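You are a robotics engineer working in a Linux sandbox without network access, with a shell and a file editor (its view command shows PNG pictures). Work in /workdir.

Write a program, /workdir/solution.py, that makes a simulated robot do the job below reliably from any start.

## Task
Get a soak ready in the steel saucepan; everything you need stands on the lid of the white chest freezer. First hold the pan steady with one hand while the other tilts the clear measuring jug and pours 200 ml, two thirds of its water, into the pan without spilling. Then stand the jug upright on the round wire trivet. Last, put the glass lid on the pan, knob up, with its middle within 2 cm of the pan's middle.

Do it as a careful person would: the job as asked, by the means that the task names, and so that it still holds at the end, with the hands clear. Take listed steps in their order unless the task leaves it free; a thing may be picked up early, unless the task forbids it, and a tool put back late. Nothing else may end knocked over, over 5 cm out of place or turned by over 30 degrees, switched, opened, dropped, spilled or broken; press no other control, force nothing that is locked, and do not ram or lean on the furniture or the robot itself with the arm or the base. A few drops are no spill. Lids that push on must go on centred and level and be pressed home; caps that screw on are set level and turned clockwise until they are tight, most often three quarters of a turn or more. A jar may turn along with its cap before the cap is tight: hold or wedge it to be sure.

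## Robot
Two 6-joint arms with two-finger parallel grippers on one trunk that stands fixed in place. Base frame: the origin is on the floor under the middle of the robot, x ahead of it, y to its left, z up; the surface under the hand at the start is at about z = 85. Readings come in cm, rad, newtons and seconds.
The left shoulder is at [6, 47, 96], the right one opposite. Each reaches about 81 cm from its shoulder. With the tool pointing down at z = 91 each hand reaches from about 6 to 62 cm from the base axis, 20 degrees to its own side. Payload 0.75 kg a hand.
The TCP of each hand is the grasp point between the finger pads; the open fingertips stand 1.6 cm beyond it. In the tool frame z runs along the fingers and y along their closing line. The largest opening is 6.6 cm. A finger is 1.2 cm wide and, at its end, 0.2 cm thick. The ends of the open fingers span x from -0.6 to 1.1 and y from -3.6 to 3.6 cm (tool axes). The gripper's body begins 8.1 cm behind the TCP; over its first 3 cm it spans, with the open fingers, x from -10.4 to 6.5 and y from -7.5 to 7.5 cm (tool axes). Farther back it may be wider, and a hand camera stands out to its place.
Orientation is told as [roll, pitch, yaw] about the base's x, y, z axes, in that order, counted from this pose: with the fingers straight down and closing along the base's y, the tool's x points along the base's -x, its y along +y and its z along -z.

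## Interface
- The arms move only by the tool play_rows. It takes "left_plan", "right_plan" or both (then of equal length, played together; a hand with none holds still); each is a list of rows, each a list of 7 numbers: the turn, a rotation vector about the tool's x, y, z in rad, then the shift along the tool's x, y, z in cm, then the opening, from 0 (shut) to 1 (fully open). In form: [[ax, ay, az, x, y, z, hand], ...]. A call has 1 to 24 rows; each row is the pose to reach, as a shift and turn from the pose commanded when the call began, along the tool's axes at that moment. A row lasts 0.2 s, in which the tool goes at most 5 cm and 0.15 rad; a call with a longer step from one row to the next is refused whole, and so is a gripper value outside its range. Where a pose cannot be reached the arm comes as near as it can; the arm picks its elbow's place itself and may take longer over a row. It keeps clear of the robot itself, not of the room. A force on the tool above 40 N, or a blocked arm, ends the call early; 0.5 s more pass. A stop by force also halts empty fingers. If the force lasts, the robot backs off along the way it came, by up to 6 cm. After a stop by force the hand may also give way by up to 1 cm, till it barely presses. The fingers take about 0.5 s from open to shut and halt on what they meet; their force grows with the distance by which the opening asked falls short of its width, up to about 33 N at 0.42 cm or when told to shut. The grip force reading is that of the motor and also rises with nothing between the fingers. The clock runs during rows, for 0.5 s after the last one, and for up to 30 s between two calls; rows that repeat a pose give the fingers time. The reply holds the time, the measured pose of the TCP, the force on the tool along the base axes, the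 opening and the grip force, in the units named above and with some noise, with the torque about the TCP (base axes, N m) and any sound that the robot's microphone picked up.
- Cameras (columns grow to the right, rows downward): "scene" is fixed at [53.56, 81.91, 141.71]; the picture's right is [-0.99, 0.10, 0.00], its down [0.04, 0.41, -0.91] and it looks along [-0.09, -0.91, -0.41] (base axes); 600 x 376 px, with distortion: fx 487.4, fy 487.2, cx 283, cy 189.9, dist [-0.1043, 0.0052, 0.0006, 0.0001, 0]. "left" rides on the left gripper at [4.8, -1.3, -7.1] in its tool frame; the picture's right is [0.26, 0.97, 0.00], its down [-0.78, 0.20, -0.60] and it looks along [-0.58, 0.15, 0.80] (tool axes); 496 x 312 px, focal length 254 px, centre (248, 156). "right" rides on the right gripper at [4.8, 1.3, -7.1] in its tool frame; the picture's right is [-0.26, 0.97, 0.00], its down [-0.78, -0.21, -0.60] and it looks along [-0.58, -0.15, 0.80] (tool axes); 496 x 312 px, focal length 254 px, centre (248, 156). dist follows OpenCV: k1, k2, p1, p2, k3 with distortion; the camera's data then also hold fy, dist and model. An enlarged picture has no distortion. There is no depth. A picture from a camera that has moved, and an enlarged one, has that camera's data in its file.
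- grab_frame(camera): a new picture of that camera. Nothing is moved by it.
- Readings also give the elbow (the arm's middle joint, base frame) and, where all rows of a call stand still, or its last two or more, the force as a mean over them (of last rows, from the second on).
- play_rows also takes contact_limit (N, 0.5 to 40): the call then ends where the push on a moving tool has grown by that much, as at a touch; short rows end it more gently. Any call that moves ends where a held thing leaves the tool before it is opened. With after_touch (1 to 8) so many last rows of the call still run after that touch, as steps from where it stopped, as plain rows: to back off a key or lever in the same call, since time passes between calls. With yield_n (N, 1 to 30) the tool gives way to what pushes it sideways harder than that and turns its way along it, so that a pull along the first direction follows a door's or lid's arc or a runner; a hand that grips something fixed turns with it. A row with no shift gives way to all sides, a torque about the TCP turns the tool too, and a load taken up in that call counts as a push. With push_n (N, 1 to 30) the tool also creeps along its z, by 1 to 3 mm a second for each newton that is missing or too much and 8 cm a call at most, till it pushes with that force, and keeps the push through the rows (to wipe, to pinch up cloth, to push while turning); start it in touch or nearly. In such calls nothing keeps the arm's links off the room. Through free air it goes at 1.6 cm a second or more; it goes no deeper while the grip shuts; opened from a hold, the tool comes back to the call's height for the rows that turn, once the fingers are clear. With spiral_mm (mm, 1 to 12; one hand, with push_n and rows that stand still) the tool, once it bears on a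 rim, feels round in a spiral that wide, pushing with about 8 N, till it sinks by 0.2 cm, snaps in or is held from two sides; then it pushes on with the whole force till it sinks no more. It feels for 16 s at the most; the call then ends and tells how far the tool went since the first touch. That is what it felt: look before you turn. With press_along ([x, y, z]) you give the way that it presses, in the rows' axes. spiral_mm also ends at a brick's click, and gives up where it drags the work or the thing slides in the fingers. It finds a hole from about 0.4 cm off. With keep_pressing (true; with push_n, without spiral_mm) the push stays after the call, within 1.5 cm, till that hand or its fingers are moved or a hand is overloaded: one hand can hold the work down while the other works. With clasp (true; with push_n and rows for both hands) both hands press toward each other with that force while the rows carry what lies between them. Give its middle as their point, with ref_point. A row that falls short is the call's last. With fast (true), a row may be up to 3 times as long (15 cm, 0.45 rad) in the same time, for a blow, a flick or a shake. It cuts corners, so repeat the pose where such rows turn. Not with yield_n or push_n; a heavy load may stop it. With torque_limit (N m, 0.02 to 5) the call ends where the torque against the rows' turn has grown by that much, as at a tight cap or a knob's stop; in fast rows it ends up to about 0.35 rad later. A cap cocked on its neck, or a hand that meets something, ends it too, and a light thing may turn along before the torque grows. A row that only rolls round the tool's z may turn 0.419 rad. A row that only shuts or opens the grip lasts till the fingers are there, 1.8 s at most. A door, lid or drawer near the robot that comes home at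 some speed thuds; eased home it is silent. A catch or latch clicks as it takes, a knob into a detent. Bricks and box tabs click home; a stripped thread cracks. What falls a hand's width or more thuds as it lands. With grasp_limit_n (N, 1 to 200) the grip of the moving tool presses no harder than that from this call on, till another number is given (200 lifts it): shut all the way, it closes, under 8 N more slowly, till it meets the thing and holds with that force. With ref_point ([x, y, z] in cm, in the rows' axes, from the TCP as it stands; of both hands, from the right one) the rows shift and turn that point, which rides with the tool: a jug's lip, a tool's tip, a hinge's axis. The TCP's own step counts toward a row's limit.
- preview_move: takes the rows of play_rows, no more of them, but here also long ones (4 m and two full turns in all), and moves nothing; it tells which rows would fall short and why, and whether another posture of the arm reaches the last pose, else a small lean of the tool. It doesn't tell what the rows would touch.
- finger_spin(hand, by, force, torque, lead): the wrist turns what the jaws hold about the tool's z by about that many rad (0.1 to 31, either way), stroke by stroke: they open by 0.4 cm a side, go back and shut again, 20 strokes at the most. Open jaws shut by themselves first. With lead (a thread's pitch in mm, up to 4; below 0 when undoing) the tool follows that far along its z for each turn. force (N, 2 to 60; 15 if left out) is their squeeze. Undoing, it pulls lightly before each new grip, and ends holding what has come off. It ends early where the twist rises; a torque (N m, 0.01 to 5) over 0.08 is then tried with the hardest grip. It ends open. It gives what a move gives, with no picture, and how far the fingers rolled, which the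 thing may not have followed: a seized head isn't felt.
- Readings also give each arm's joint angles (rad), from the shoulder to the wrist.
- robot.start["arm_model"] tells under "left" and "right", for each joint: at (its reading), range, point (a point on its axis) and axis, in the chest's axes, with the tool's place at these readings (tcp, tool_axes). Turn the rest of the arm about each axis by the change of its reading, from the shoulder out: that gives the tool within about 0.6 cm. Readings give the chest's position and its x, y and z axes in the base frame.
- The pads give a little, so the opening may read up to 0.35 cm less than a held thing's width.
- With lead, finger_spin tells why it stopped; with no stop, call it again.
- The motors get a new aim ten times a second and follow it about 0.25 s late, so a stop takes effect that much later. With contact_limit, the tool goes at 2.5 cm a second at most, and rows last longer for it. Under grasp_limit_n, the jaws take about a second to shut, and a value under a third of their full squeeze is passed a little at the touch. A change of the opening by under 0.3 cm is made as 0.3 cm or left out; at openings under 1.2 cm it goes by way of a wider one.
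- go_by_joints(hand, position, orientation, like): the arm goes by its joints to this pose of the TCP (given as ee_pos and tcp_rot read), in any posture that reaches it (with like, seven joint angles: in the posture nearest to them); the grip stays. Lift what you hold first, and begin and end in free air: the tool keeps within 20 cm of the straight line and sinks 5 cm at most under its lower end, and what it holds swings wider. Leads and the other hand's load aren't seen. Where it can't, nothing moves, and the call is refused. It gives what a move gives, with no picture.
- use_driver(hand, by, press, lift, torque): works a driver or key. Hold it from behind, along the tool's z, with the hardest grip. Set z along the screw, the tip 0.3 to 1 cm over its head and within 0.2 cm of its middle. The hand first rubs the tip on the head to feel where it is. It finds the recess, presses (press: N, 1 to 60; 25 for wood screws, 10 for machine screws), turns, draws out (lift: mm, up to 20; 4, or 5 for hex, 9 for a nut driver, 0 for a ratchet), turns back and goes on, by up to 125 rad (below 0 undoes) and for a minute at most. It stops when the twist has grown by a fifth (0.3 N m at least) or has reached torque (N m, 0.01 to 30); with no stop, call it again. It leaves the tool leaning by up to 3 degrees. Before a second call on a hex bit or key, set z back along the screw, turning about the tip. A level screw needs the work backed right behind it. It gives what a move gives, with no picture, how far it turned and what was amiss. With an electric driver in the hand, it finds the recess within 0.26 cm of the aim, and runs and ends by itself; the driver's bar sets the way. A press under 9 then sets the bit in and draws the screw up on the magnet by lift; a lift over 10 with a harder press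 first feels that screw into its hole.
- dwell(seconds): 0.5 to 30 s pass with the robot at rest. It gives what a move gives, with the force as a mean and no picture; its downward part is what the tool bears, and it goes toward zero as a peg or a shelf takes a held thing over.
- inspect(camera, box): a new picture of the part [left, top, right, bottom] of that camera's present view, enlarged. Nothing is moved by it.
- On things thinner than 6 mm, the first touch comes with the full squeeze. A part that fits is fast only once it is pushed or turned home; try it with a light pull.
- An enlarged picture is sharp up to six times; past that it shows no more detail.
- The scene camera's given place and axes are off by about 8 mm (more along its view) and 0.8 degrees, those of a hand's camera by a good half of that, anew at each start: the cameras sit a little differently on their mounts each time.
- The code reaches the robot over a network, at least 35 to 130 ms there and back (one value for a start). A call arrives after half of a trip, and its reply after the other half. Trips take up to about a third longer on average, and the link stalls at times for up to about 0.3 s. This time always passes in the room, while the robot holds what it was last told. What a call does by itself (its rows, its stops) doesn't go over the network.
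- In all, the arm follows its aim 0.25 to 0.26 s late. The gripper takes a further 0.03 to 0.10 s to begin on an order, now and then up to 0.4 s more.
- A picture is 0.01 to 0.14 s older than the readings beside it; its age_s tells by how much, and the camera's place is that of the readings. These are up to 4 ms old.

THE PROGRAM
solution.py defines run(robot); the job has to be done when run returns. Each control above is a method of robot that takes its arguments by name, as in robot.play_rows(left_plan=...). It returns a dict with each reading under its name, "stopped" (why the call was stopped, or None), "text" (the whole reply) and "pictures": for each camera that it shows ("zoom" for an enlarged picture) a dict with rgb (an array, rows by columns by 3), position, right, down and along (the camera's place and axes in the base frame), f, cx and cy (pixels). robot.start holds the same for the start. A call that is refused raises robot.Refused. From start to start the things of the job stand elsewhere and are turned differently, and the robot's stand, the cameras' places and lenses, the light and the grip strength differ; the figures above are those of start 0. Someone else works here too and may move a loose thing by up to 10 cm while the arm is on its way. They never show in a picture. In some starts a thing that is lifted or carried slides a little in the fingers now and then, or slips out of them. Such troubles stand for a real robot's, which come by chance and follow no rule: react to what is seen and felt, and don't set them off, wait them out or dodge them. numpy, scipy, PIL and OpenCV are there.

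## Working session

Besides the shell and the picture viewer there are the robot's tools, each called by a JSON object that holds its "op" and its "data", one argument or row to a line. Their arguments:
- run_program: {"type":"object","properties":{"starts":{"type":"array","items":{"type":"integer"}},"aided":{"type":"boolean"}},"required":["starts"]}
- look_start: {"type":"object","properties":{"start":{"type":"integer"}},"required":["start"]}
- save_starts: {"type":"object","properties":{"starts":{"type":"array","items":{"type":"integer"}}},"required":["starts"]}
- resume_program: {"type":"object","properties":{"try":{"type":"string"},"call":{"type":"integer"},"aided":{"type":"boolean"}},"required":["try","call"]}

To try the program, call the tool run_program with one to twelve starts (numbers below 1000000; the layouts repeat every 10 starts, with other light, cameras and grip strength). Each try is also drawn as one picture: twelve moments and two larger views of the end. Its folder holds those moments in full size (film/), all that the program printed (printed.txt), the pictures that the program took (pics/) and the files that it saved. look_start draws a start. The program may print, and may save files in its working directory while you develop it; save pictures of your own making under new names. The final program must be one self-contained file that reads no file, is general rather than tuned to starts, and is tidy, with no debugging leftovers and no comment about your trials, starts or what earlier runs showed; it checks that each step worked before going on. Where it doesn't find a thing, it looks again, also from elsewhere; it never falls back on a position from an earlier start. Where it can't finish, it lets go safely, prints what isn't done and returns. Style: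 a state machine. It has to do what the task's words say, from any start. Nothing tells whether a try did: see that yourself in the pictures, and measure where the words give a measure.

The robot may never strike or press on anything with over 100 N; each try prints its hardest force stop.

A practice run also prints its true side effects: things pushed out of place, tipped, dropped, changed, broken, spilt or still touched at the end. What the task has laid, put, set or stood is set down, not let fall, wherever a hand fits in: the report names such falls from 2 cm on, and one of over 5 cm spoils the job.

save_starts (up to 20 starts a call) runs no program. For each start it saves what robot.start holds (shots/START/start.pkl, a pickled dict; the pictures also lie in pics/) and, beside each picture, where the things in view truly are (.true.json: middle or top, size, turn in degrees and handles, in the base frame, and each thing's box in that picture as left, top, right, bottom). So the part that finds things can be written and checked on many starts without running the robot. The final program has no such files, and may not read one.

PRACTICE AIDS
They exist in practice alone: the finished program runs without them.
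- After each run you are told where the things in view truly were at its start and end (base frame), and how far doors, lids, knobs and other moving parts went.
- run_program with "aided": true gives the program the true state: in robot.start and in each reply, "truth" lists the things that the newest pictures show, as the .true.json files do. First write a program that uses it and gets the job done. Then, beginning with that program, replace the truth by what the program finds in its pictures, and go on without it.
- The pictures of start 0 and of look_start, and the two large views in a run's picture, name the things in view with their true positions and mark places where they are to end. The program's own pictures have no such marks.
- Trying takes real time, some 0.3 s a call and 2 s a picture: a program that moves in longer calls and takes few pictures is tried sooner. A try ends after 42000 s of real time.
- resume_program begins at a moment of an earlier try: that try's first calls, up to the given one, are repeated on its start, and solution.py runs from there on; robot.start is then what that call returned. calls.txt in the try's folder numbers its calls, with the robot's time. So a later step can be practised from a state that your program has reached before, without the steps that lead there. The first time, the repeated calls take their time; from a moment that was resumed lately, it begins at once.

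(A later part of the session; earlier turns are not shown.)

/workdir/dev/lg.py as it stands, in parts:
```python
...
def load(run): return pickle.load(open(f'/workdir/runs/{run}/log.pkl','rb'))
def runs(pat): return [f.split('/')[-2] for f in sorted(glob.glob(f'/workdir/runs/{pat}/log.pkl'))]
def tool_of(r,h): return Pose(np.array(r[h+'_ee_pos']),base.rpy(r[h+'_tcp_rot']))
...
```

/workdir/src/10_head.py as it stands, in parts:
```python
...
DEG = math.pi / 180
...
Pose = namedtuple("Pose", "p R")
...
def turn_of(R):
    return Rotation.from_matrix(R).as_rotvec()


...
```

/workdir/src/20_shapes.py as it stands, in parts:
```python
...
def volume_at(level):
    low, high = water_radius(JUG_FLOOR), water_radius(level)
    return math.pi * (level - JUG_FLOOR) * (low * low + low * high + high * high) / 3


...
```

View /tmp/m.png

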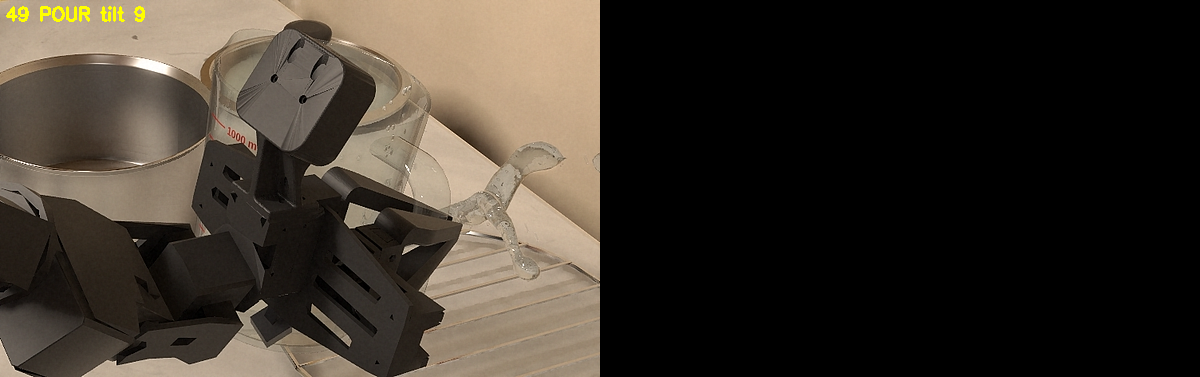

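```bash
cd /workdir; cat > /tmp/c.py <<'E'
import sys;sys.path.insert(0,'/workdir/dev')
from lg import *
for run in runs(sys.argv[1]):
    L=load(run);out=[];R0=None
    for e in L:
        if e['kind']=='call': last=e
        if e['kind']=='state' and e['name']=='survey': out.append(f"fill {e['fill']:.0f}")
        if e['kind']=='fit' and e['fn']=='water_level' and e['state']=='MEASURE': out.append(f"W{volume_at(e['result'][0]):.0f}/{e['result'][1]:.2f}")
        if e['kind']=='sight':
            tool=tool_of(last['last'],'right');A=Pose(*e['after']);B=Pose(*e['before'])
            d=turn_of(B.R.T@A.R)/DEG
            out.append(f"{last['n']}:t{e['truth']['measuring jug']['tilt']} g{last['last']['right_finger_gap']:.2f} "+(f"[{d[0]:.0f} {d[1]:.0f} {d[2]:.0f}]" if e['ok'] else 'x'))
    print(run[-3:],' | '.join(out))
E
python3 /tmp/c.py '008*'; python3 dev/lg.py 008_start108 13 62 | cut -c1-170 | grep -v "fit_near round"
```

```text
100 fill 303 | 50:t3 g0.59 [-0 2 -3] | 52:t3 g0.59 [-0 0 2] | 55:t43 g0.59 [4 -2 -1] | 57:t51 g0.59 [-0 1 0] | 63:t3 g0.59 [-3 0 -1] | W293/0.85 | 66:t0 g0.59 [-0 0 0]
101 fill 298 | 48:t3 g0.55 [-1 2 3] | 50:t1 g0.55 [1 1 3] | 53:t44 g0.55 [-0 -0 -4] | 55:t50 g0.55 [0 -0 4] | 61:t2 g0.55 [-0 1 -5] | W294/0.69 | 64:t1 g0.55 [-0 -0 1]
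102 fill 299 | 47:t2 g0.61 [0 1 -1] | 49:t9 g0.61 [-0 2 2] | 52:t43 g0.49 [6 -3 -2] | 54:t50 g0.49 [1 1 -0] | 60:t0 g0.49 [-1 -1 0] | W447/0.03 | 63:t2 g0.49 [1 0 0] | W270/0.55 | 66:t3 g0.49 [-0 -0 0]
103 fill 296 | 75:t4 g0.49 [-2 3 2] | 77:t1 g0.49 [1 1 0] | 80:t44 g0.49 [-3 -0 -3] | 82:t50 g0.49 [-0 -0 -1] | 88:t2 g0.49 [2 1 3] | W312/0.56 | 91:t1 g0.49 [0 -1 0]
104 fill 298 | 45:t2 g0.62 [0 2 -1] | 47:t4 g0.62 [-1 -0 4] | 50:t43 g0.62 [2 -0 -1] | 52:t50 g0.62 [0 -0 -2] | 58:t2 g0.62 [-1 1 -2] | W296/0.82 | 61:t0 g0.64 [-0 0 0]
105 fill 298 | 74:t4 g0.54 [-2 3 3] | 76:t2 g0.54 [1 1 0] | 79:t43 g0.54 [-3 -1 -3] | 81:t50 g0.54 [0 -0 -1] | 87:t4 g0.41 [4 0 3] | W369/0.10 | 90:t2 g0.41 [-1 -2 -0] | W299/0.57 | 93:t3 g0.41 [1 0 -0]
106 fill 298 | 50:t3 g0.56 [-1 2 0] | 52:t2 g0.56 [1 1 0] | 55:t44 g0.56 [-1 0 -1] | 57:t50 g0.56 [-1 -1 -1] | 63:t1 g0.56 [1 1 1] | W303/0.46 | 66:t1 g0.56 [0 -0 0]
107 fill 299 | 76:t3 g0.59 [-1 3 -2] | 78:t6 g0.49 [4 2 1] | 81:t40 g0.49 [1 -4 -1] | 83:t50 g0.49 [0 1 -0] | 89:t1 g0.49 [-1 -0 0] | W299/0.65 | 92:t1 g0.49 [-0 -0 -0]
108 fill 299 | 98:t6 g1.12 [-1 9 -1] | 100:t10 g0.58 [4 -9 1] | 103:t44 g0.58 [-2 0 1] | 105:t50 g0.58 [-1 -0 0] | 111:t7 g0.50 [6 -0 0] | W228/0.58 | 114:t3 g0.50 [0 0 -1]
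109 fill 299 | 75:t4 g0.54 [-2 1 -3] | 77:t4 g0.54 [-1 -1 1] | 80:t43 g0.54 [-0 -1 2] | 82:t50 g0.54 [-1 0 -0] | 88:t3 g0.54 [2 1 -2] | W304/0.59 | 91:t1 g0.54 [0 0 -0]
13 SURVEY inspect scene 
     water 299 0.5
14 TURN_JUG inspect scene 
     fit_turned jug 0.65 0.86 [ 0.93 -0.28 -0.93] [ 0.3 -1.8 -1.1] cpu 0.1
15 TURN_JUG go_b r  5.7 [ 36.07 -19.17 109.56] gap 6.59 F [-11.3 -13.  -10.1] q [ 0.75  0.2   1.19  0.    1.77 -0.03] 
16 TURN_JUG grab_frame right 
     find_round round_jug 0.69 0.96 [-0.2  -2.28  0.27] [-3.2  1.2  9.3] cpu 0.2
     fit_turned jug 0.64 0.92 [-0.15 -2.21  0.05] [-3.2  0.8 -2.7] cpu 0.1
     fit_near jug 0.65 0.92 [-0.14 -2.21  0.06] [-3.2  0.7 -2.7] cpu 0.3
17 TURN_JUG play r 4 7.9 [ 36.1  -18.93 109.49] gap 4.61 F [-12.2 -13.5 -11.4] q [ 0.75  0.21  1.19  0.    1.77 -0.03] 
18 TURN_JUG go_b r  9.8 [ 35.2  -18.24 108.57] gap 4.61 F [14.7 13.7  9.1] q [0.78 0.16 1.28 0.   1.67 1.54] 
19 TURN_JUG play r 3 11.0 [ 34.98 -18.39 101.56] gap 4.61 F [12.5 11.9  5.4] q [0.78 0.15 1.53 0.   1.43 1.54] 
20 TURN_JUG play r 1 11.7 [ 34.84 -18.44 102.4 ] gap 4.61 F [8.9 7.7 0.3] q [0.78 0.12 1.54 0.   1.42 1.55] 
21 TURN_JUG grab_frame right 
     fit_near jug 0.83 0.32 [-0.2  -1.41  0.13] [-2.5  1.3 -2.8] cpu 0.2
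     fit_near jug 0.83 0.31 [-0.17 -1.4   0.08] [-2.3  1.2 -2.7] cpu 0.3
22 TURN_JUG inspect scene 
     fit_turned jug 0.64 0.87 [ 0.93 -0.26 -0.92] [ 0.2 -1.9 -1. ] cpu 0.1
23 TURN_JUG play r 1 13.3 [ 34.57 -18.45 103.83] gap 4.61 F [-8.8 -9.8 -8.4] q [ 0.79  0.12  1.49 -0.    1.48  1.56] 
24 TURN_JUG play r 1 14.1 [ 34.73 -18.22 103.5 ] gap 4.61 F [-11.5 -12.5  -8.8] q [ 0.79  0.14  1.48 -0.01  1.5   1.57] 
25 TURN_JUG play r 6 16.0 [ 34.96 -18.    98.52] gap 4.61 F [2.8 4.3 7.1] q [ 0.79  0.18  1.6  -0.01  1.35  1.56] 
26 TURN_JUG play r 1 16.8 [ 34.96 -18.18  97.97] gap 4.61 F [2.8 5.  6.6] q [ 0.79  0.18  1.61 -0.01  1.33  1.56] 
27 TURN_JUG play r 7 18.9 [ 35.02 -18.15  97.92] gap 0.25 F [4.2 5.6 8. ] q [ 0.79  0.18  1.62 -0.01  1.32  1.56] 
28 TURN_JUG play r 3 20.1 [ 34.73 -18.42  99.  ] gap 0.25 F [ -9.7 -11.1 -10.9] q [ 0.79  0.18  1.58 -0.01  1.39  1.56] 
29 TURN_JUG play r 2 21.1 [ 35.03 -18.24  99.49] gap 0.25 F [ -6.   -6.8 -10.7] q [ 0.79  0.18  1.56 -0.01  1.4   1.56] 
30 TURN_JUG play r 24 23.9 [ 38.16 -19.56 101.11] gap 0.0 F [3.9 3.2 3.1] q [0.69 0.19 1.49 0.04 1.41 0.83] stopped in row 9 (right hand): the held thing left the tool; t
31 TURN_JUG dwel r  24.9 [ 38.16 -19.56 101.1 ] gap 0.0 F [3.5 1.9 3.8] q [0.69 0.19 1.49 0.04 1.41 0.83] 
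32 TURN_JUG play r 4 26.9 [ 38.15 -19.56 101.08] gap 4.0 F [2.  2.3 2.8] q [0.69 0.19 1.49 0.04 1.41 0.83] 
33 TURN_JUG play r 5 28.5 [ 37.99 -19.77 104.99] gap 4.0 F [-2.9 -2.1 -9.6] q [0.68 0.19 1.36 0.04 1.56 0.83] 
34 TURN_JUG play r 2 29.4 [ 38.01 -19.94 109.58] gap 4.0 F [ -8.7  -7.  -10.3] q [0.68 0.19 1.21 0.04 1.7  0.84] 
35 TURN_JUG dwel r  30.5 [ 38.   -19.93 109.67] gap 4.0 F [-9.8 -6.9 -9.8] q [0.68 0.19 1.2  0.04 1.71 0.84] 
36 TURN_JUG inspect scene 
     fit_turned jug 0.43 0.66 [ 0.44 -2.01 -1.32] [-0.3 -1.  -1.6] cpu 0.1
37 TURN_JUG go_b r  32.3 [ 36.88 -14.26 109.42] gap 4.0 F [-13.  -16.  -10.3] q [ 0.81  0.29  1.07  0.    1.71 -0.02] 
38 TURN_JUG play r 1 33.0 [ 37.01 -14.03 109.29] gap 4.0 F [4.3 3.9 8.1] q [ 0.81  0.29  1.07  0.    1.7  -0.03] 
39 TURN_JUG grab_frame right 
     find_round round_jug 0.32 0.88 [ 0.53 -1.6  -0.8 ] [ -2.7  -0.5 133.2] cpu 0.2
     fit_turned jug 0.33 0.85 [ 0.54 -1.66 -0.77] [-1.3 -1.1 -2.4] cpu 0.1
     fit_near jug 0.33 0.85 [ 0.55 -1.67 -0.79] [-1.3 -1.2 -2.4] cpu 0.4
40 TURN_JUG play r 4 35.3 [ 36.93 -14.   109.11] gap 4.61 F [-3.3 -3.1  1.2] q [ 0.81  0.29  1.08  0.01  1.69 -0.03] 
41 TURN_JUG go_b r  36.5 [ 42.46 -12.14 109.24] gap 4.61 F [-18.1 -14.4  -9.9] q [ 0.66  0.4   0.95  0.26  1.6  -0.64] 
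42 TURN_JUG play r 4 37.9 [ 46.37  -9.05 101.67] gap 4.61 F [-20.6 -15.5  -7.3] q [ 0.66  0.58  0.9   0.27  1.46 -0.68] 
43 TURN_JUG play r 1 38.6 [ 46.88  -8.82 102.5 ] gap 4.61 F [-22.9 -15.6  -9. ] q [ 0.65  0.58  0.87  0.28  1.46 -0.69] 
44 TURN_JUG grab_frame right 
     fit_near jug 0.40 0.38 [-0.57 -2.49  0.3 ] [-4.1 -0.4 -1.7] cpu 0.3
     fit_near jug 0.37 0.36 [-0.61 -2.45  0.31] [-1.1 -0.6 -1.7] cpu 0.4
45 TURN_JUG inspect scene 
     fit_turned jug 0.42 0.65 [ 0.51 -1.28 -1.08] [-0.2 -0.7 -1.1] cpu 0.1
46 TURN_JUG play r 2 40.7 [ 46.49  -9.19 102.97] gap 4.61 F [-22.3 -17.5 -11.8] q [ 0.67  0.59  0.83  0.22  1.52 -0.68] 
47 TURN_JUG play r 1 41.5 [ 46.19  -8.91 102.85] gap 4.61 F [11.1  8.3  8.6] q [ 0.68  0.59  0.83  0.21  1.52 -0.67] 
48 TURN_JUG play r 5 43.0 [46.12 -7.56 98.76] gap 4.61 F [4.9 4.1 7.3] q [ 0.7   0.61  0.93  0.21  1.39 -0.67] 
49 TURN_JUG play r 1 43.8 [46.09 -7.5  98.12] gap 4.61 F [4.5 3.7 6.8] q [ 0.7   0.61  0.95  0.21  1.38 -0.67] 
50 TURN_JUG play r 7 46.1 [45.99 -7.42 97.95] gap 0.32 F [-5.7 -5.   2.8] q [ 0.7   0.62  0.95  0.22  1.38 -0.67] 
51 TURN_JUG play r 3 47.3 [45.91 -7.64 99.03] gap 0.32 F [-24.  -19.7 -12.6] q [ 0.7   0.63  0.9   0.21  1.44 -0.67] 
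52 TURN_JUG play r 2 48.3 [46.2  -7.46 99.73] gap 0.32 F [-21.6 -18.4 -12.6] q [ 0.7   0.63  0.87  0.21  1.45 -0.66] 
53 TURN_JUG play r 24 53.6 [ 36.75  -7.91 100.46] gap 0.32 F [-15.8 -27.4 -12.7] q [ 1.02  0.64  0.84 -0.3   1.82  2.06] 
54 TURN_JUG play r 2 54.8 [36.71 -7.54 98.78] gap 0.32 F [14.7 26.2  6.9] q [ 1.02  0.62  0.92 -0.28  1.73  2.1 ] 
55 TURN_JUG play r 2 55.8 [36.72 -7.48 98.52] gap 0.29 F [12.9 22.9 10. ] q [ 1.02  0.6   0.96 -0.28  1.69  2.11] 
56 TURN_JUG play r 2 56.7 [36.72 -7.49 98.51] gap 0.29 F [12.1 21.9 12.3] q [ 1.02  0.59  0.98 -0.28  1.67  2.12] 
57 TURN_JUG play r 2 57.7 [36.72 -7.5  98.51] gap 0.29 F [ 9.5 20.3 17.1] q [ 1.02  0.58  0.99 -0.28  1.65  2.12] 
58 TURN_JUG play r 1 58.4 [36.61 -7.65 98.51] gap 0.29 F [ -9.7 -13.8  -6.5] q [ 1.02  0.58  0.99 -0.28  1.66  2.12] 
59 TURN_JUG play r 4 60.0 [36.59 -7.74 98.53] gap 4.0 F [ -9.7 -13.1  -6.2] q [ 1.02  0.58  0.99 -0.28  1.67  2.12] 
60 TURN_JUG play r 5 61.5 [ 35.87  -6.78 103.71] gap 4.0 F [-14.6 -26.1 -10.8] q [ 1.04  0.63  0.74 -0.28  1.86  2.09] 
61 TURN_JUG play r 3 62.7 [ 33.3  -11.07 108.05] gap 4.0 F [13.3 20.5  8.6] q [ 1.04  0.43  0.93 -0.28  1.89  2.08] 
62 TURN_JUG inspect scene 
     fit_turned jug 0.39 0.72 [ 0.46 -1.57 -1.27] [ 0.2 -1.1  1.1] cpu 0.1
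```

```bash
cd /workdir && ls -la && cat build.sh && wc -l src/* && ls dev runs 2>/dev/null | head -80
```

```text
total 104
drwxr-xr-x  8 agent agent  4096 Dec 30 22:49 .
drwxr-xr-x 22 root  root   4096 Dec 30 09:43 ..
-rwxr-xr-x  1 agent agent   411 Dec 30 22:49 build.sh
drwxr-xr-x  2 agent agent  4096 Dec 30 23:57 dev
drwxr-xr-x  2 agent agent  4096 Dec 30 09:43 pics
drwxr-xr-x 28 agent agent  4096 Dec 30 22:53 runs
drwxr-xr-x 22 agent agent  4096 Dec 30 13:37 shots
-rw-r--r--  1 agent agent 65676 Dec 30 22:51 solution.py
drwxr-xr-x  2 agent agent  4096 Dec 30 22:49 src
drwxr-xr-x  3 agent agent  4096 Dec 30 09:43 start0
#!/bin/bash
# build.sh            -> final program;  build.sh dev "python statements" -> with logging hooks
cd /workdir; cat src/*.py > solution.py
if [ "$1" = dev ]; then python3 - "$2" <<'P'
import sys
open('/workdir/solution.py','a').write(open('/workdir/dev/hooks.py').read().replace('#DEVFLAGS',sys.argv[1]))
P
fi
python3 -c "import ast;ast.parse(open('/workdir/solution.py').read())" && wc -l solution.py
   99 src/10_head.py
  164 src/20_shapes.py
   90 src/25_kinematics.py
  248 src/30_vision.py
   49 src/35_pouring.py
  145 src/40_arm.py
  106 src/50_looking.py
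  503 src/60_job.py
 1404 total
dev:
base.py
calib.py
camfix.pkl
hooks.py
joint.py
kin.py
lg.py
mock.py
mont.py
mot.py
rect.py
show.py
vt.py
weir.py

runs:
002_start9
003_start9
004_start1
005_start0
006_start0
006_start1
006_start2
006_start4
007_start12
007_start16
007_start17
007_start18
007_start3
007_start5
007_start8
007_start9
008_start100
008_start101
008_start102
008_start103
008_start104
008_start105
008_start106
008_start107
008_start108
008_start109
```

```bash
cd /workdir && cat src/60_job*
```

```text
# ---------------------------------------------------------------- grasps, in each thing's own frame

JUG_HOLD = Pose(np.array([-JUG_BAR, -0.8, 10.0]), pointing(-90 * DEG, 10 * DEG))
JUG_SIDESTEP = np.array([-0.5, 0.0, 0.0])       # leaves the inner finger room beside the jug's wall
JUG_LOOK = Pose(np.array([-3.0, 0.0, 7.0]) - pointing(-90 * DEG, 35 * DEG) @ (28 * SIGHT + LENS["right"]),
                pointing(-90 * DEG, 35 * DEG))
PAN_HOLD = Pose(np.array([21.5, 0.0, 8.4]), pointing(math.pi, 60 * DEG))
TAKING_HEADING, PLACING_HEADING = 38 * DEG, 48 * DEG       # of the spout, from the right arm's bearing


def knob_hold(place, back=0.0):
    """The steepest grasp of the lid's knob that is within reach, or a pose that far short of one."""
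    holds = [backed(Pose((KNOB_HEIGHT + 0.15) * UP, place.R.T @ pointing(bearing("left", place.p), dip * DEG)), back)
             for dip in range(45, 19, -1)]
    return next((hold for hold in holds if stretch("left", compose(place, hold)) < EASY_REACH + 1), holds[-1])


def swung_to(place, tool, joints):
    """The left hand at a place, turned about the upright so that its wrist stays bent."""
    straight = bearing("left", place) - heading_of(tool.R[:, 2])
    options = [Pose(place, rot_z(straight - degrees * DEG) @ tool.R) for degrees in (0, 15, 30, 45)]
    return max(options, key=lambda option: min(0.8, ease("left", [option, shifted(option, -4 * UP)], joints)))


def hook_room(jug_pose, pan_place):
    """The room between the jug's handle and the pan."""
    x, y, _ = relative(pan_place, compose(jug_pose, JUG_HOLD)).p
    return min(math.hypot(x, y) - PAN_RIM, math.hypot(x - np.clip(x, 0, 25), y) - 1.3) - 1.3


def plan_turn(place, swing, pan_place, joints):
    """A pinch of the jug's wall, and the jug's poses while it is turned by `swing` in that pinch."""
    inward = -toward(bearing("right", place.p))
    for pull, lean in itertools.product((0, 6, 12), (0, 20, -20, 35, -35)):
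        plans = []
        for way in (swing, swing - math.copysign(2 * math.pi, swing)):
            poses = [Pose(place.p + 2 * UP + min(1.0, 3 * t) * pull * inward, rot_z(t * way) @ place.R)
                     for t in np.linspace(0, 1, 13)]
            if min(hook_room(pose, pan_place) for pose in poses[1:]) < min(1.0, hook_room(place, pan_place)):
                continue
            for angle, roll in itertools.product((60, 90, 120, -60, -90, -120), (90, -90)):
                pinch = Pose(5.65 * toward(angle * DEG) + 12.8 * UP,
                             rot_z(angle * DEG) @ rot_y(4 * DEG) @ turn([lean * DEG, 0, 0])
                             @ rot_z(roll * DEG) @ FINGERS_DOWN)
                path = [compose(pose, pinch) for pose in poses]
                rating = ease("right", [backed(path[0], 5)] + path + [backed(path[-1], 3)], joints)
                if rating > 0.15:
                    plans.append((rating - 0.05 * abs(way), pinch, poses))
        if plans:
            return max(plans, key=lambda plan: plan[0])[1:]
    raise Setback("the right arm cannot turn the jug where it stands")


def plan_pour(pan_place, joints):
    """How easy the pour is for the right arm, and the heading of the spout that makes it easiest."""
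    def rating(heading):
        return ease("right", [compose(pouring(pan_place, heading, degrees), JUG_HOLD)
                              for degrees in range(0, 81, 10)], joints)

    return max((rating(heading), heading)
               for heading in bearing("right", pan_place.p) + np.arange(40, 61, 4) * DEG)


def plan_pull(pan_place, joints):
    """How far to draw the pan along its handle, if at all, to bring it within reach of the pour."""
    lengths = np.arange(0.0, max(pan_place.p[0] - TABLE_CORNERS[0][0] - PAN_RIM, 1.0), 2.0)
    return max(lengths[:, None] * pan_place.R[:, 0],
               key=lambda pull: min(0.5, plan_pour(shifted(pan_place, pull), joints)[0]))


class Carry:
    """How the jug sits in the right hand, and by how much that hand's readings are off."""

    def __init__(self, tool, place):
        self.R, self.bias = tool.R.T @ place.R, np.zeros(3)

    def jug_at(self, tool):
        R = tool.R @ self.R
        return Pose(tool.p + self.bias - R @ JUG_HOLD.p, R)

    def tool_for(self, pose):
        return Pose(pose.p + pose.R @ JUG_HOLD.p - self.bias, pose.R @ self.R.T)

    def correct(self, tool, fit, sight):
        """Take over a fit, but trust the readings more along the camera's line of sight."""
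        self.R = tool.R.T @ fit.R
        miss = fit.p + fit.R @ JUG_HOLD.p - tool.p
        self.bias = miss - 0.7 * sight * (miss @ sight)


# ---------------------------------------------------------------- the job

class State(Enum):
    SURVEY = auto()
    TURN_JUG = auto()
    HOLD_PAN = auto()
    TAKE_JUG = auto()
    POUR = auto()
    MEASURE = auto()
    PLACE_JUG = auto()
    CHECK_JUG = auto()
    LEAVE_PAN = auto()
    TAKE_LID = auto()
    PLACE_LID = auto()
    CHECK_LID = auto()
    FINISH = auto()
    GIVE_UP = auto()
    END = auto()


MOST_VISITS = 7
AFTER_SETBACK = {State.POUR: State.MEASURE, State.TAKE_JUG: State.TURN_JUG, State.GIVE_UP: State.END,
                 State.FINISH: State.END}


class Job:
    """Each state is the method of its name, which returns the next state or raises Setback."""

    def __init__(self, robot):
        self.robot = robot
        self.left, self.right, self.scene = Arm(robot, "left"), Arm(robot, "right"), Scene(robot)
        self.pan = Thing("pan", round_pan, pan, (7, 0, 6), size=16, distance=38, dip=65, sure=0.5)
        self.lid = Thing("lid", lid, lid, (0, 0, 2.5), size=8, distance=34, dip=70, sure=0.45)
        self.jug = Thing("jug", round_jug, jug, (0, 0, 7.5), size=11, distance=27, dip=90, sure=0.38)
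        self.trivet = Thing("trivet", round_trivet, trivet, (0, 0, 1), size=9, distance=38, dip=70, sure=0.45)
        self.fill = self.volume = STATED_FILL
        self.carry = self.pour_heading = self.last_pour = None
        self.pan_pull, self.tilt_error, self.pours = np.zeros(3), 0.0, 0
        self.visits, self.state = Counter(), State.SURVEY
        self.undone = ["pouring the water", "standing the jug on the trivet", "putting the lid on"]

    def run(self):
        while self.state is not State.END:
            self.visits[self.state] += 1
            if self.visits[self.state] > MOST_VISITS:
                self.state = State.GIVE_UP
            try:
                self.state = getattr(self, self.state.name.lower())()
            except Setback as setback:
                print(f"{self.state.name}: {setback}")
                self.recover()
                self.state = AFTER_SETBACK.get(self.state, self.state)
        print("Not done: " + ", ".join(self.undone) + "." if self.undone else "Done.")

    def recover(self):
        """Right the jug if it is held, and take empty hands out of the way."""
        for arm in (self.right, self.left):
            for step in (partial(self.check_grips, arm), partial(self.make_safe, arm)):
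                try:
                    step()
                except Setback as setback:
                    print(f"Recovering: {setback}")

    def make_safe(self, arm):
        if arm.load is self.jug and self.carry:
            self.straighten_jug()
        elif arm.load is self.jug:
            arm.set_down(1.0)
            arm.withdraw(0.6)
        elif arm.load is None:
            arm.withdraw(0.6 if arm is self.right else 1.0)

    def check_grips(self, *arms):
        reply = self.robot.dwell(seconds=0.5)
        for arm in arms:
            arm.check_grip(reply)

    @property
    def poured(self):
        return "pouring the water" not in self.undone

    # ------------------------------------------------------------ looking

    def locate(self, thing, arm):
        """Find a thing with a hand's camera, which stays on it. Gives its fit in that arm's readings."""
        self.scene.find(thing)
        spots = SEARCH_SPOTS
        if thing.place:
            spots = [thing.place.p] + sorted(spots, key=partial(apart, thing.place.p))
        for spot in spots:
            middle = thing.middle_at(thing.place) if spot is spots[0] and thing.place else spot + 5 * UP
            tool = viewpoint(arm.side, middle, thing.distance, thing.dip)
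            if tool:
                arm.travel(tool)
                fit = search(arm.view(), thing, spot)
                if fit:
                    self.note(thing, arm, fit)
                    return fit
        raise Setback(f"the {thing.name} is nowhere to be seen")

    def note(self, thing, arm, fit):
        """Keep a hand's fit as the thing's place, on whatever it is nearest to standing on."""
        place = arm.levelled(fit)
        floors = {"jug": (0, TRIVET_HEIGHT), "lid": (0, LID_SEAT)}.get(thing.name, (0,))
        if thing is self.jug and not (self.trivet.place and apart(place.p, self.trivet.place.p) < TRIVET_RIM):
            floors = (0,)
        height = min((TABLE + floor for floor in floors), key=lambda z: abs(z - place.p[2]))
        thing.place = standing(place.p, heading_of(place.R[:, 0]), height)

    def close_in(self, arm, thing, clarity, stations, hold):
        """Bring the open hand to a hold, looking again from each station on the way."""
        seen = thing.place
        arm.travel(compose(seen, stations[0]))
        for station in stations:
            arm.reach(compose(seen, station), passes=2, within=0.4)
            fit = track(arm.view(), thing, seen, max(0.22, 0.5 * clarity))
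            if not fit and self.visits[self.state] < 3:
                raise Setback(f"the {thing.name} does not show where it was")
            seen = fit or seen
        if self.scene.shows_moved(thing):
            raise Setback(f"the {thing.name} has been moved")
        if np.linalg.norm(compose(seen, stations[-1]).p - arm.pose.p) > 0.7:
            arm.reach(compose(seen, stations[-1]), 1.0, passes=2, within=0.3)
        arm.reach(compose(seen, hold), 1.0)
        self.note(thing, arm, seen)
        self.scene.compare(thing)

    def sight_jug(self):
        """Correct the held jug's pose by the scene camera. Gives the view and the fit, or None."""
        self.right.check_grip(self.right.reply)
        guess = shifted(self.carry.jug_at(self.right.pose), self.scene.error)
        view = self.scene.zoom(self.jug, self.jug.middle_at(guess), 10.5)
        fit = fit_near(view, partial(jug, level=None), guess, spread_of(1.3, 1.3, 3, 3))
        if fit.score < 0.27 or fit.seen < 0.35:
            return None
        self.carry.correct(self.right.pose, shifted(fit, -self.scene.error), unit(fit.p - view.eye))
        return view, fit

    def set_volume(self, volume):
        self.volume = volume
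        self.jug.body, self.jug.shape = (partial(shape, level=level_of(volume)) for shape in (round_jug, jug))

    # ------------------------------------------------------------ carrying the jug

    def carry_jug(self, goal):
        """Carry the upright jug to a pose, keeping it away from the pan."""
        now, middle = self.carry.jug_at(self.right.pose), self.pan.place.p
        start = heading_of(now.R[:, 0])
        swing, poses = wrap(heading_of(goal.R[:, 0]) - start), []
        for t in np.linspace(0, 1, 2 + int(apart(now.p, goal.p) / 5))[1:-1]:
            p = now.p + t * (goal.p - now.p)
            p = p + max(0.0, 19 - apart(p, middle)) * toward(heading_of(p - middle))
            poses.append(Pose(p, rot_z(start + t * swing)))
        self.right.sweep([self.carry.tool_for(pose) for pose in poses + [goal]], 2.0)

    def tilted_tool(self, degrees):
        return self.carry.tool_for(pouring(self.pan.place, self.pour_heading, degrees))

    def jug_tilt(self):
        return tilt_of(self.carry.jug_at(self.right.pose).R) / DEG

    def straighten_jug(self):
        if self.pour_heading is not None and self.jug_tilt() > 15:
            self.right.sweep([self.tilted_tool(degrees) for degrees in np.linspace(self.jug_tilt(), 0, 6)[1:]])

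    def over_trivet(self, height, heading=PLACING_HEADING):
        place = self.trivet.place.p
        return standing(place, bearing("right", place) + heading, TABLE + TRIVET_HEIGHT + height)

    # ------------------------------------------------------------ the states

    def survey(self):
        self.left.travel(PARK["left"])
        for thing, arm in ((self.pan, self.left), (self.lid, self.left), (self.jug, self.right),
                           (self.trivet, self.right)):
            if not self.scene.find(thing):
                self.locate(thing, arm)
                arm.travel(PARK[arm.side])
        fit = self.scene.sighted.get("jug")
        if fit:
            level, clarity = water_level(self.scene.zoom(self.jug, self.jug.middle_at(fit), 10.5), fit)
            if clarity > 0.4 and volume_at(level) > ASKED:
                self.fill = volume_at(level)
        self.set_volume(self.fill)
        return State.TURN_JUG

    def turn_jug(self):
        """Look at the jug, and turn it by its wall if the right hand cannot get at its handle."""
        arm = self.right
        self.carry = None
        self.clarity = self.locate(self.jug, arm).score
        place = self.jug.place
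        swing = wrap(bearing("right", place.p) + TAKING_HEADING - heading_of(place.R[:, 0]))
        if abs(swing) < 20 * DEG:
            return State.TAKE_JUG if self.poured or self.left.load else State.HOLD_PAN
        self.let_go_of_pan()
        pinch, poses = plan_turn(place, swing, self.pan.place, arm.joints)
        arm.open(0.7)
        self.close_in(arm, self.jug, self.clarity, [backed(pinch, 5)], pinch)
        arm.grip(self.jug, (0.1, 1.0))
        held = relative(poses[0], shifted(arm.pose, 2 * UP))
        arm.reach(compose(poses[0], held), 0.8, passes=2, within=0.4)
        arm.sweep([compose(pose, held) for pose in poses[1:]], 2.0)
        arm.reach(compose(poses[-1], held), 0.8, passes=1)
        arm.check_grip(arm.reply)
        self.jug.place = shifted(poses[-1], -2 * UP)
        arm.set_down(2.0)
        arm.withdraw(0.6)
        return State.TURN_JUG

    def hold_pan(self):
        arm = self.left
        clarity = self.locate(self.pan, arm).score
        arm.open(1.0)
        self.close_in(arm, self.pan, clarity, [backed(PAN_HOLD, by) for by in (13, 5.5)], PAN_HOLD)
        arm.grip(self.pan, (1.2, 3.2), force=15)
        self.pan_pull = plan_pull(self.pan.place, self.right.joints)
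        self.slide_pan(self.pan_pull)
        return State.POUR if self.right.load else State.TAKE_JUG

    def slide_pan(self, by):
        if by.any():
            self.left.reach(shifted(self.left.pose, by), 1.0)
            self.pan.place = shifted(self.pan.place, by)
            self.scene.sighted["pan"] = shifted(self.pan.place, self.scene.error)

    def let_go_of_pan(self):
        if self.left.load is self.pan:
            pull, self.pan_pull = self.pan_pull, np.zeros(3)
            self.slide_pan(-pull)
            self.left.withdraw(1.0)
            self.left.travel(PARK["left"])

    def take_jug(self):
        arm, hold = self.right, shifted(JUG_HOLD, JUG_SIDESTEP)
        arm.open(0.65)
        self.close_in(arm, self.jug, self.clarity, [JUG_LOOK, backed(hold, 10), backed(hold, 5)], hold)
        arm.grip(self.jug, (0.2, 1.7), -self.jug.place.R @ JUG_SIDESTEP)
        self.carry = Carry(arm.pose, self.jug.place)
        arm.reach(self.carry.tool_for(shifted(self.jug.place, 4 * UP)), 0.8, passes=2, within=0.5)
        self.sight_jug()
        return State.PLACE_JUG if self.poured else State.MEASURE if self.pours else State.POUR

    def pour(self):
        arm = self.right
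        if not arm.load:
            return State.TURN_JUG
        if not self.left.load:
            return State.HOLD_PAN
        self.pour_heading = plan_pour(self.pan.place, arm.joints)[1]
        ready = ready_tilt(self.volume)
        self.carry_jug(pouring(self.pan.place, self.pour_heading, 0))
        self.sight_jug()
        arm.sweep([self.tilted_tool(degrees) for degrees in np.linspace(0, ready - 12, 5)], 2.0)
        for degrees in (ready - 6, ready):
            arm.sweep([self.tilted_tool(degrees)], 1.0)
            self.sight_jug()
        self.left.check_grip(arm.reply)

        wanted = self.fill - (ASKED + self.fill * 2 / 3) / 2
        top = top_tilt(self.volume, wanted, ready) + self.tilt_error
        tilts = pour_tilts(ready, top)
        ramp = int(np.argmax(tilts)) + 1
        before, self.last_pour, self.pours = self.volume, None, self.pours + 1
        sag = Pose(arm.aim.p - arm.pose.p, arm.aim.R @ arm.pose.R.T)

        def aims(some):
            return [Pose(tool.p + sag.p, sag.R @ tool.R) for tool in map(self.tilted_tool, some)]

        arm.play(aims(tilts[:ramp]))
        shortfall = np.clip(top - self.jug_tilt(), -3, 3)
        arm.play(aims(tilts[ramp + 3:] + shortfall * (tilts[ramp + 3:] - ready) / (top - ready)))
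        self.last_pour = before, ready, top
        self.set_volume(wanted)
        self.straighten_jug()
        return State.MEASURE

    def measure(self):
        """Read the water that is left, and pour again if too little has gone."""
        if not self.right.load:
            return State.TURN_JUG
        if not self.pours:
            return State.POUR
        for heading in (PLACING_HEADING, 25 * DEG):
            self.carry_jug(self.over_trivet(4.0, heading))
            self.check_grips(self.right)
            sighting = self.sight_jug()
            level, clarity = water_level(*sighting) if sighting else (0, 0)
            if clarity > 0.35:
                self.set_volume(volume_at(level))
                break
        print(f"Poured {self.fill - self.volume:.0f} ml.")
        if self.fill - self.volume < ASKED - SHORT_MEASURE and self.pours < 3:
            if self.last_pour:
                before, ready, top = self.last_pour
                self.tilt_error = float(np.clip(top - top_tilt(before, self.volume, ready), -3, 6))
            return State.POUR
        self.undone.remove("pouring the water")
        return State.PLACE_JUG

    def place_jug(self):
        arm = self.right
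        if not arm.load:
            return State.TURN_JUG
        for _ in range(3):
            self.scene.find(self.trivet)
            self.carry_jug(self.over_trivet(3.0))
            self.sight_jug()
            arm.reach(self.carry.tool_for(self.over_trivet(3.0)), 1.0, passes=2, within=0.4)
            if not self.scene.shows_moved(self.trivet):
                break
        arm.set_down(3.0)
        self.jug.place, self.carry = self.over_trivet(0.0), None
        arm.withdraw(0.5)
        return State.CHECK_JUG

    def check_jug(self):
        self.locate(self.jug, self.right)
        self.right.travel(PARK["right"])
        self.scene.find(self.trivet)
        if apart(self.jug.place.p, self.trivet.place.p) > 5.5:
            print("The jug is not wholly on the trivet.")
            return State.TURN_JUG
        self.undone.remove("standing the jug on the trivet")
        return State.LEAVE_PAN

    def leave_pan(self):
        """Let go of the pan, and set the right hand's camera to watch it."""
        self.let_go_of_pan()
        self.pan_seen = self.locate(self.pan, self.right)
        return State.TAKE_LID

    def take_lid(self):
        arm = self.left
        clarity = self.locate(self.lid, arm).score
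        *stations, hold = (knob_hold(self.lid.place, back) for back in (13, 6, 0))
        arm.open(1.0)
        self.close_in(arm, self.lid, clarity, stations, hold)
        arm.grip(self.lid, (2.5, 4.7))
        self.lid_hold = relative(self.lid.place, arm.pose)
        return State.PLACE_LID

    def lid_offset(self):
        """From its seat on the pan to the held lid as the right hand sees both, or None."""
        view = self.right.view()
        level = levelling(self.pan_seen.R)
        still = polish(view, pan, self.pan_seen, self.pan_seen, spread_of(0.3, 0.3, 0.5, 1))
        if still.score < 0.55 * self.pan_seen.score:
            moved = search(view, self.pan, self.pan.place.p)
            if moved and apart(moved.p, self.pan_seen.p) > 2:
                self.pan_seen = moved
                self.note(self.pan, self.right, moved)
                raise Setback("the pan has been moved")
        held = self.left.pose.p - self.lid_hold.p[2] * UP - self.pan.place.p
        guess = Pose(self.pan_seen.p + level.T @ held, level.T)
        fit = fit_near(view, lid, guess, spread_of(1.5, 1.2, 3, 0.1))
        return level @ (fit.p - self.pan_seen.p) - LID_SEAT * UP if fit.score > 0.3 else None

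    def place_lid(self):
        arm, hover = self.left, 4.0
        if not arm.load:
            return State.TAKE_LID
        seat = self.pan.place.p + (LID_SEAT + self.lid_hold.p[2]) * UP
        lifted = arm.above(arm.pose, seat[2] + hover + 1)
        arm.reach(lifted, 1.2, passes=2, within=0.8)
        target = swung_to(seat + hover * UP, arm.pose, arm.joints)
        for _ in range(4):
            arm.reach(target, 2.0, passes=2, within=0.3)
            arm.check_grip(arm.reply)
            offset = self.lid_offset()
            if offset is None or math.hypot(*offset[:2]) < 0.35:
                break
            target = Pose(arm.pose.p - offset * [1, 1, 0], target.R)
        arm.set_down(hover if offset is None else offset[2])
        self.lid.place = shifted(self.pan.place, LID_SEAT * UP)
        arm.withdraw(1.0)
        arm.travel(PARK["left"])
        return State.CHECK_LID

    def check_lid(self):
        view = self.right.view()
        seen = fit_near(view, pan, self.pan_seen, spread_of(0.7, 0.4, 0.7, 2), 3000)
        seat = shifted(seen, LID_SEAT * seen.R[:, 2])
        fit = fit_near(view, lid, seat, spread_of(1.5, 0.8, 3, 0.1))
        x, y, z = relative(seat, fit).p
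        print(f"The lid is {math.hypot(x, y):.1f} cm from the pan's middle.")
        if fit.score < 0.3 or math.hypot(x, y) > 1.2 or abs(z) > 1.5:
            return State.LEAVE_PAN
        self.undone.remove("putting the lid on")
        return State.FINISH

    def finish(self):
        self.right.travel(PARK["right"])
        return State.END

    def give_up(self):
        """Set down whatever is held, let go and clear the hands."""
        if self.right.load and self.carry:
            self.straighten_jug()
            self.carry_jug(self.over_trivet(3.0))
            self.right.set_down(3.0)
        self.right.withdraw(0.5)
        if self.left.load is self.lid:
            self.left.reach(self.left.above(self.left.pose, TABLE + 19), 1.2, passes=1)
            self.left.reach(shifted(compose(self.lid.place, self.lid_hold), 3 * UP), 1.2)
            self.left.set_down(3.0)
        self.let_go_of_pan()
        self.left.withdraw(1.0)
        return State.END


def run(robot):
    Job(robot).run()
```

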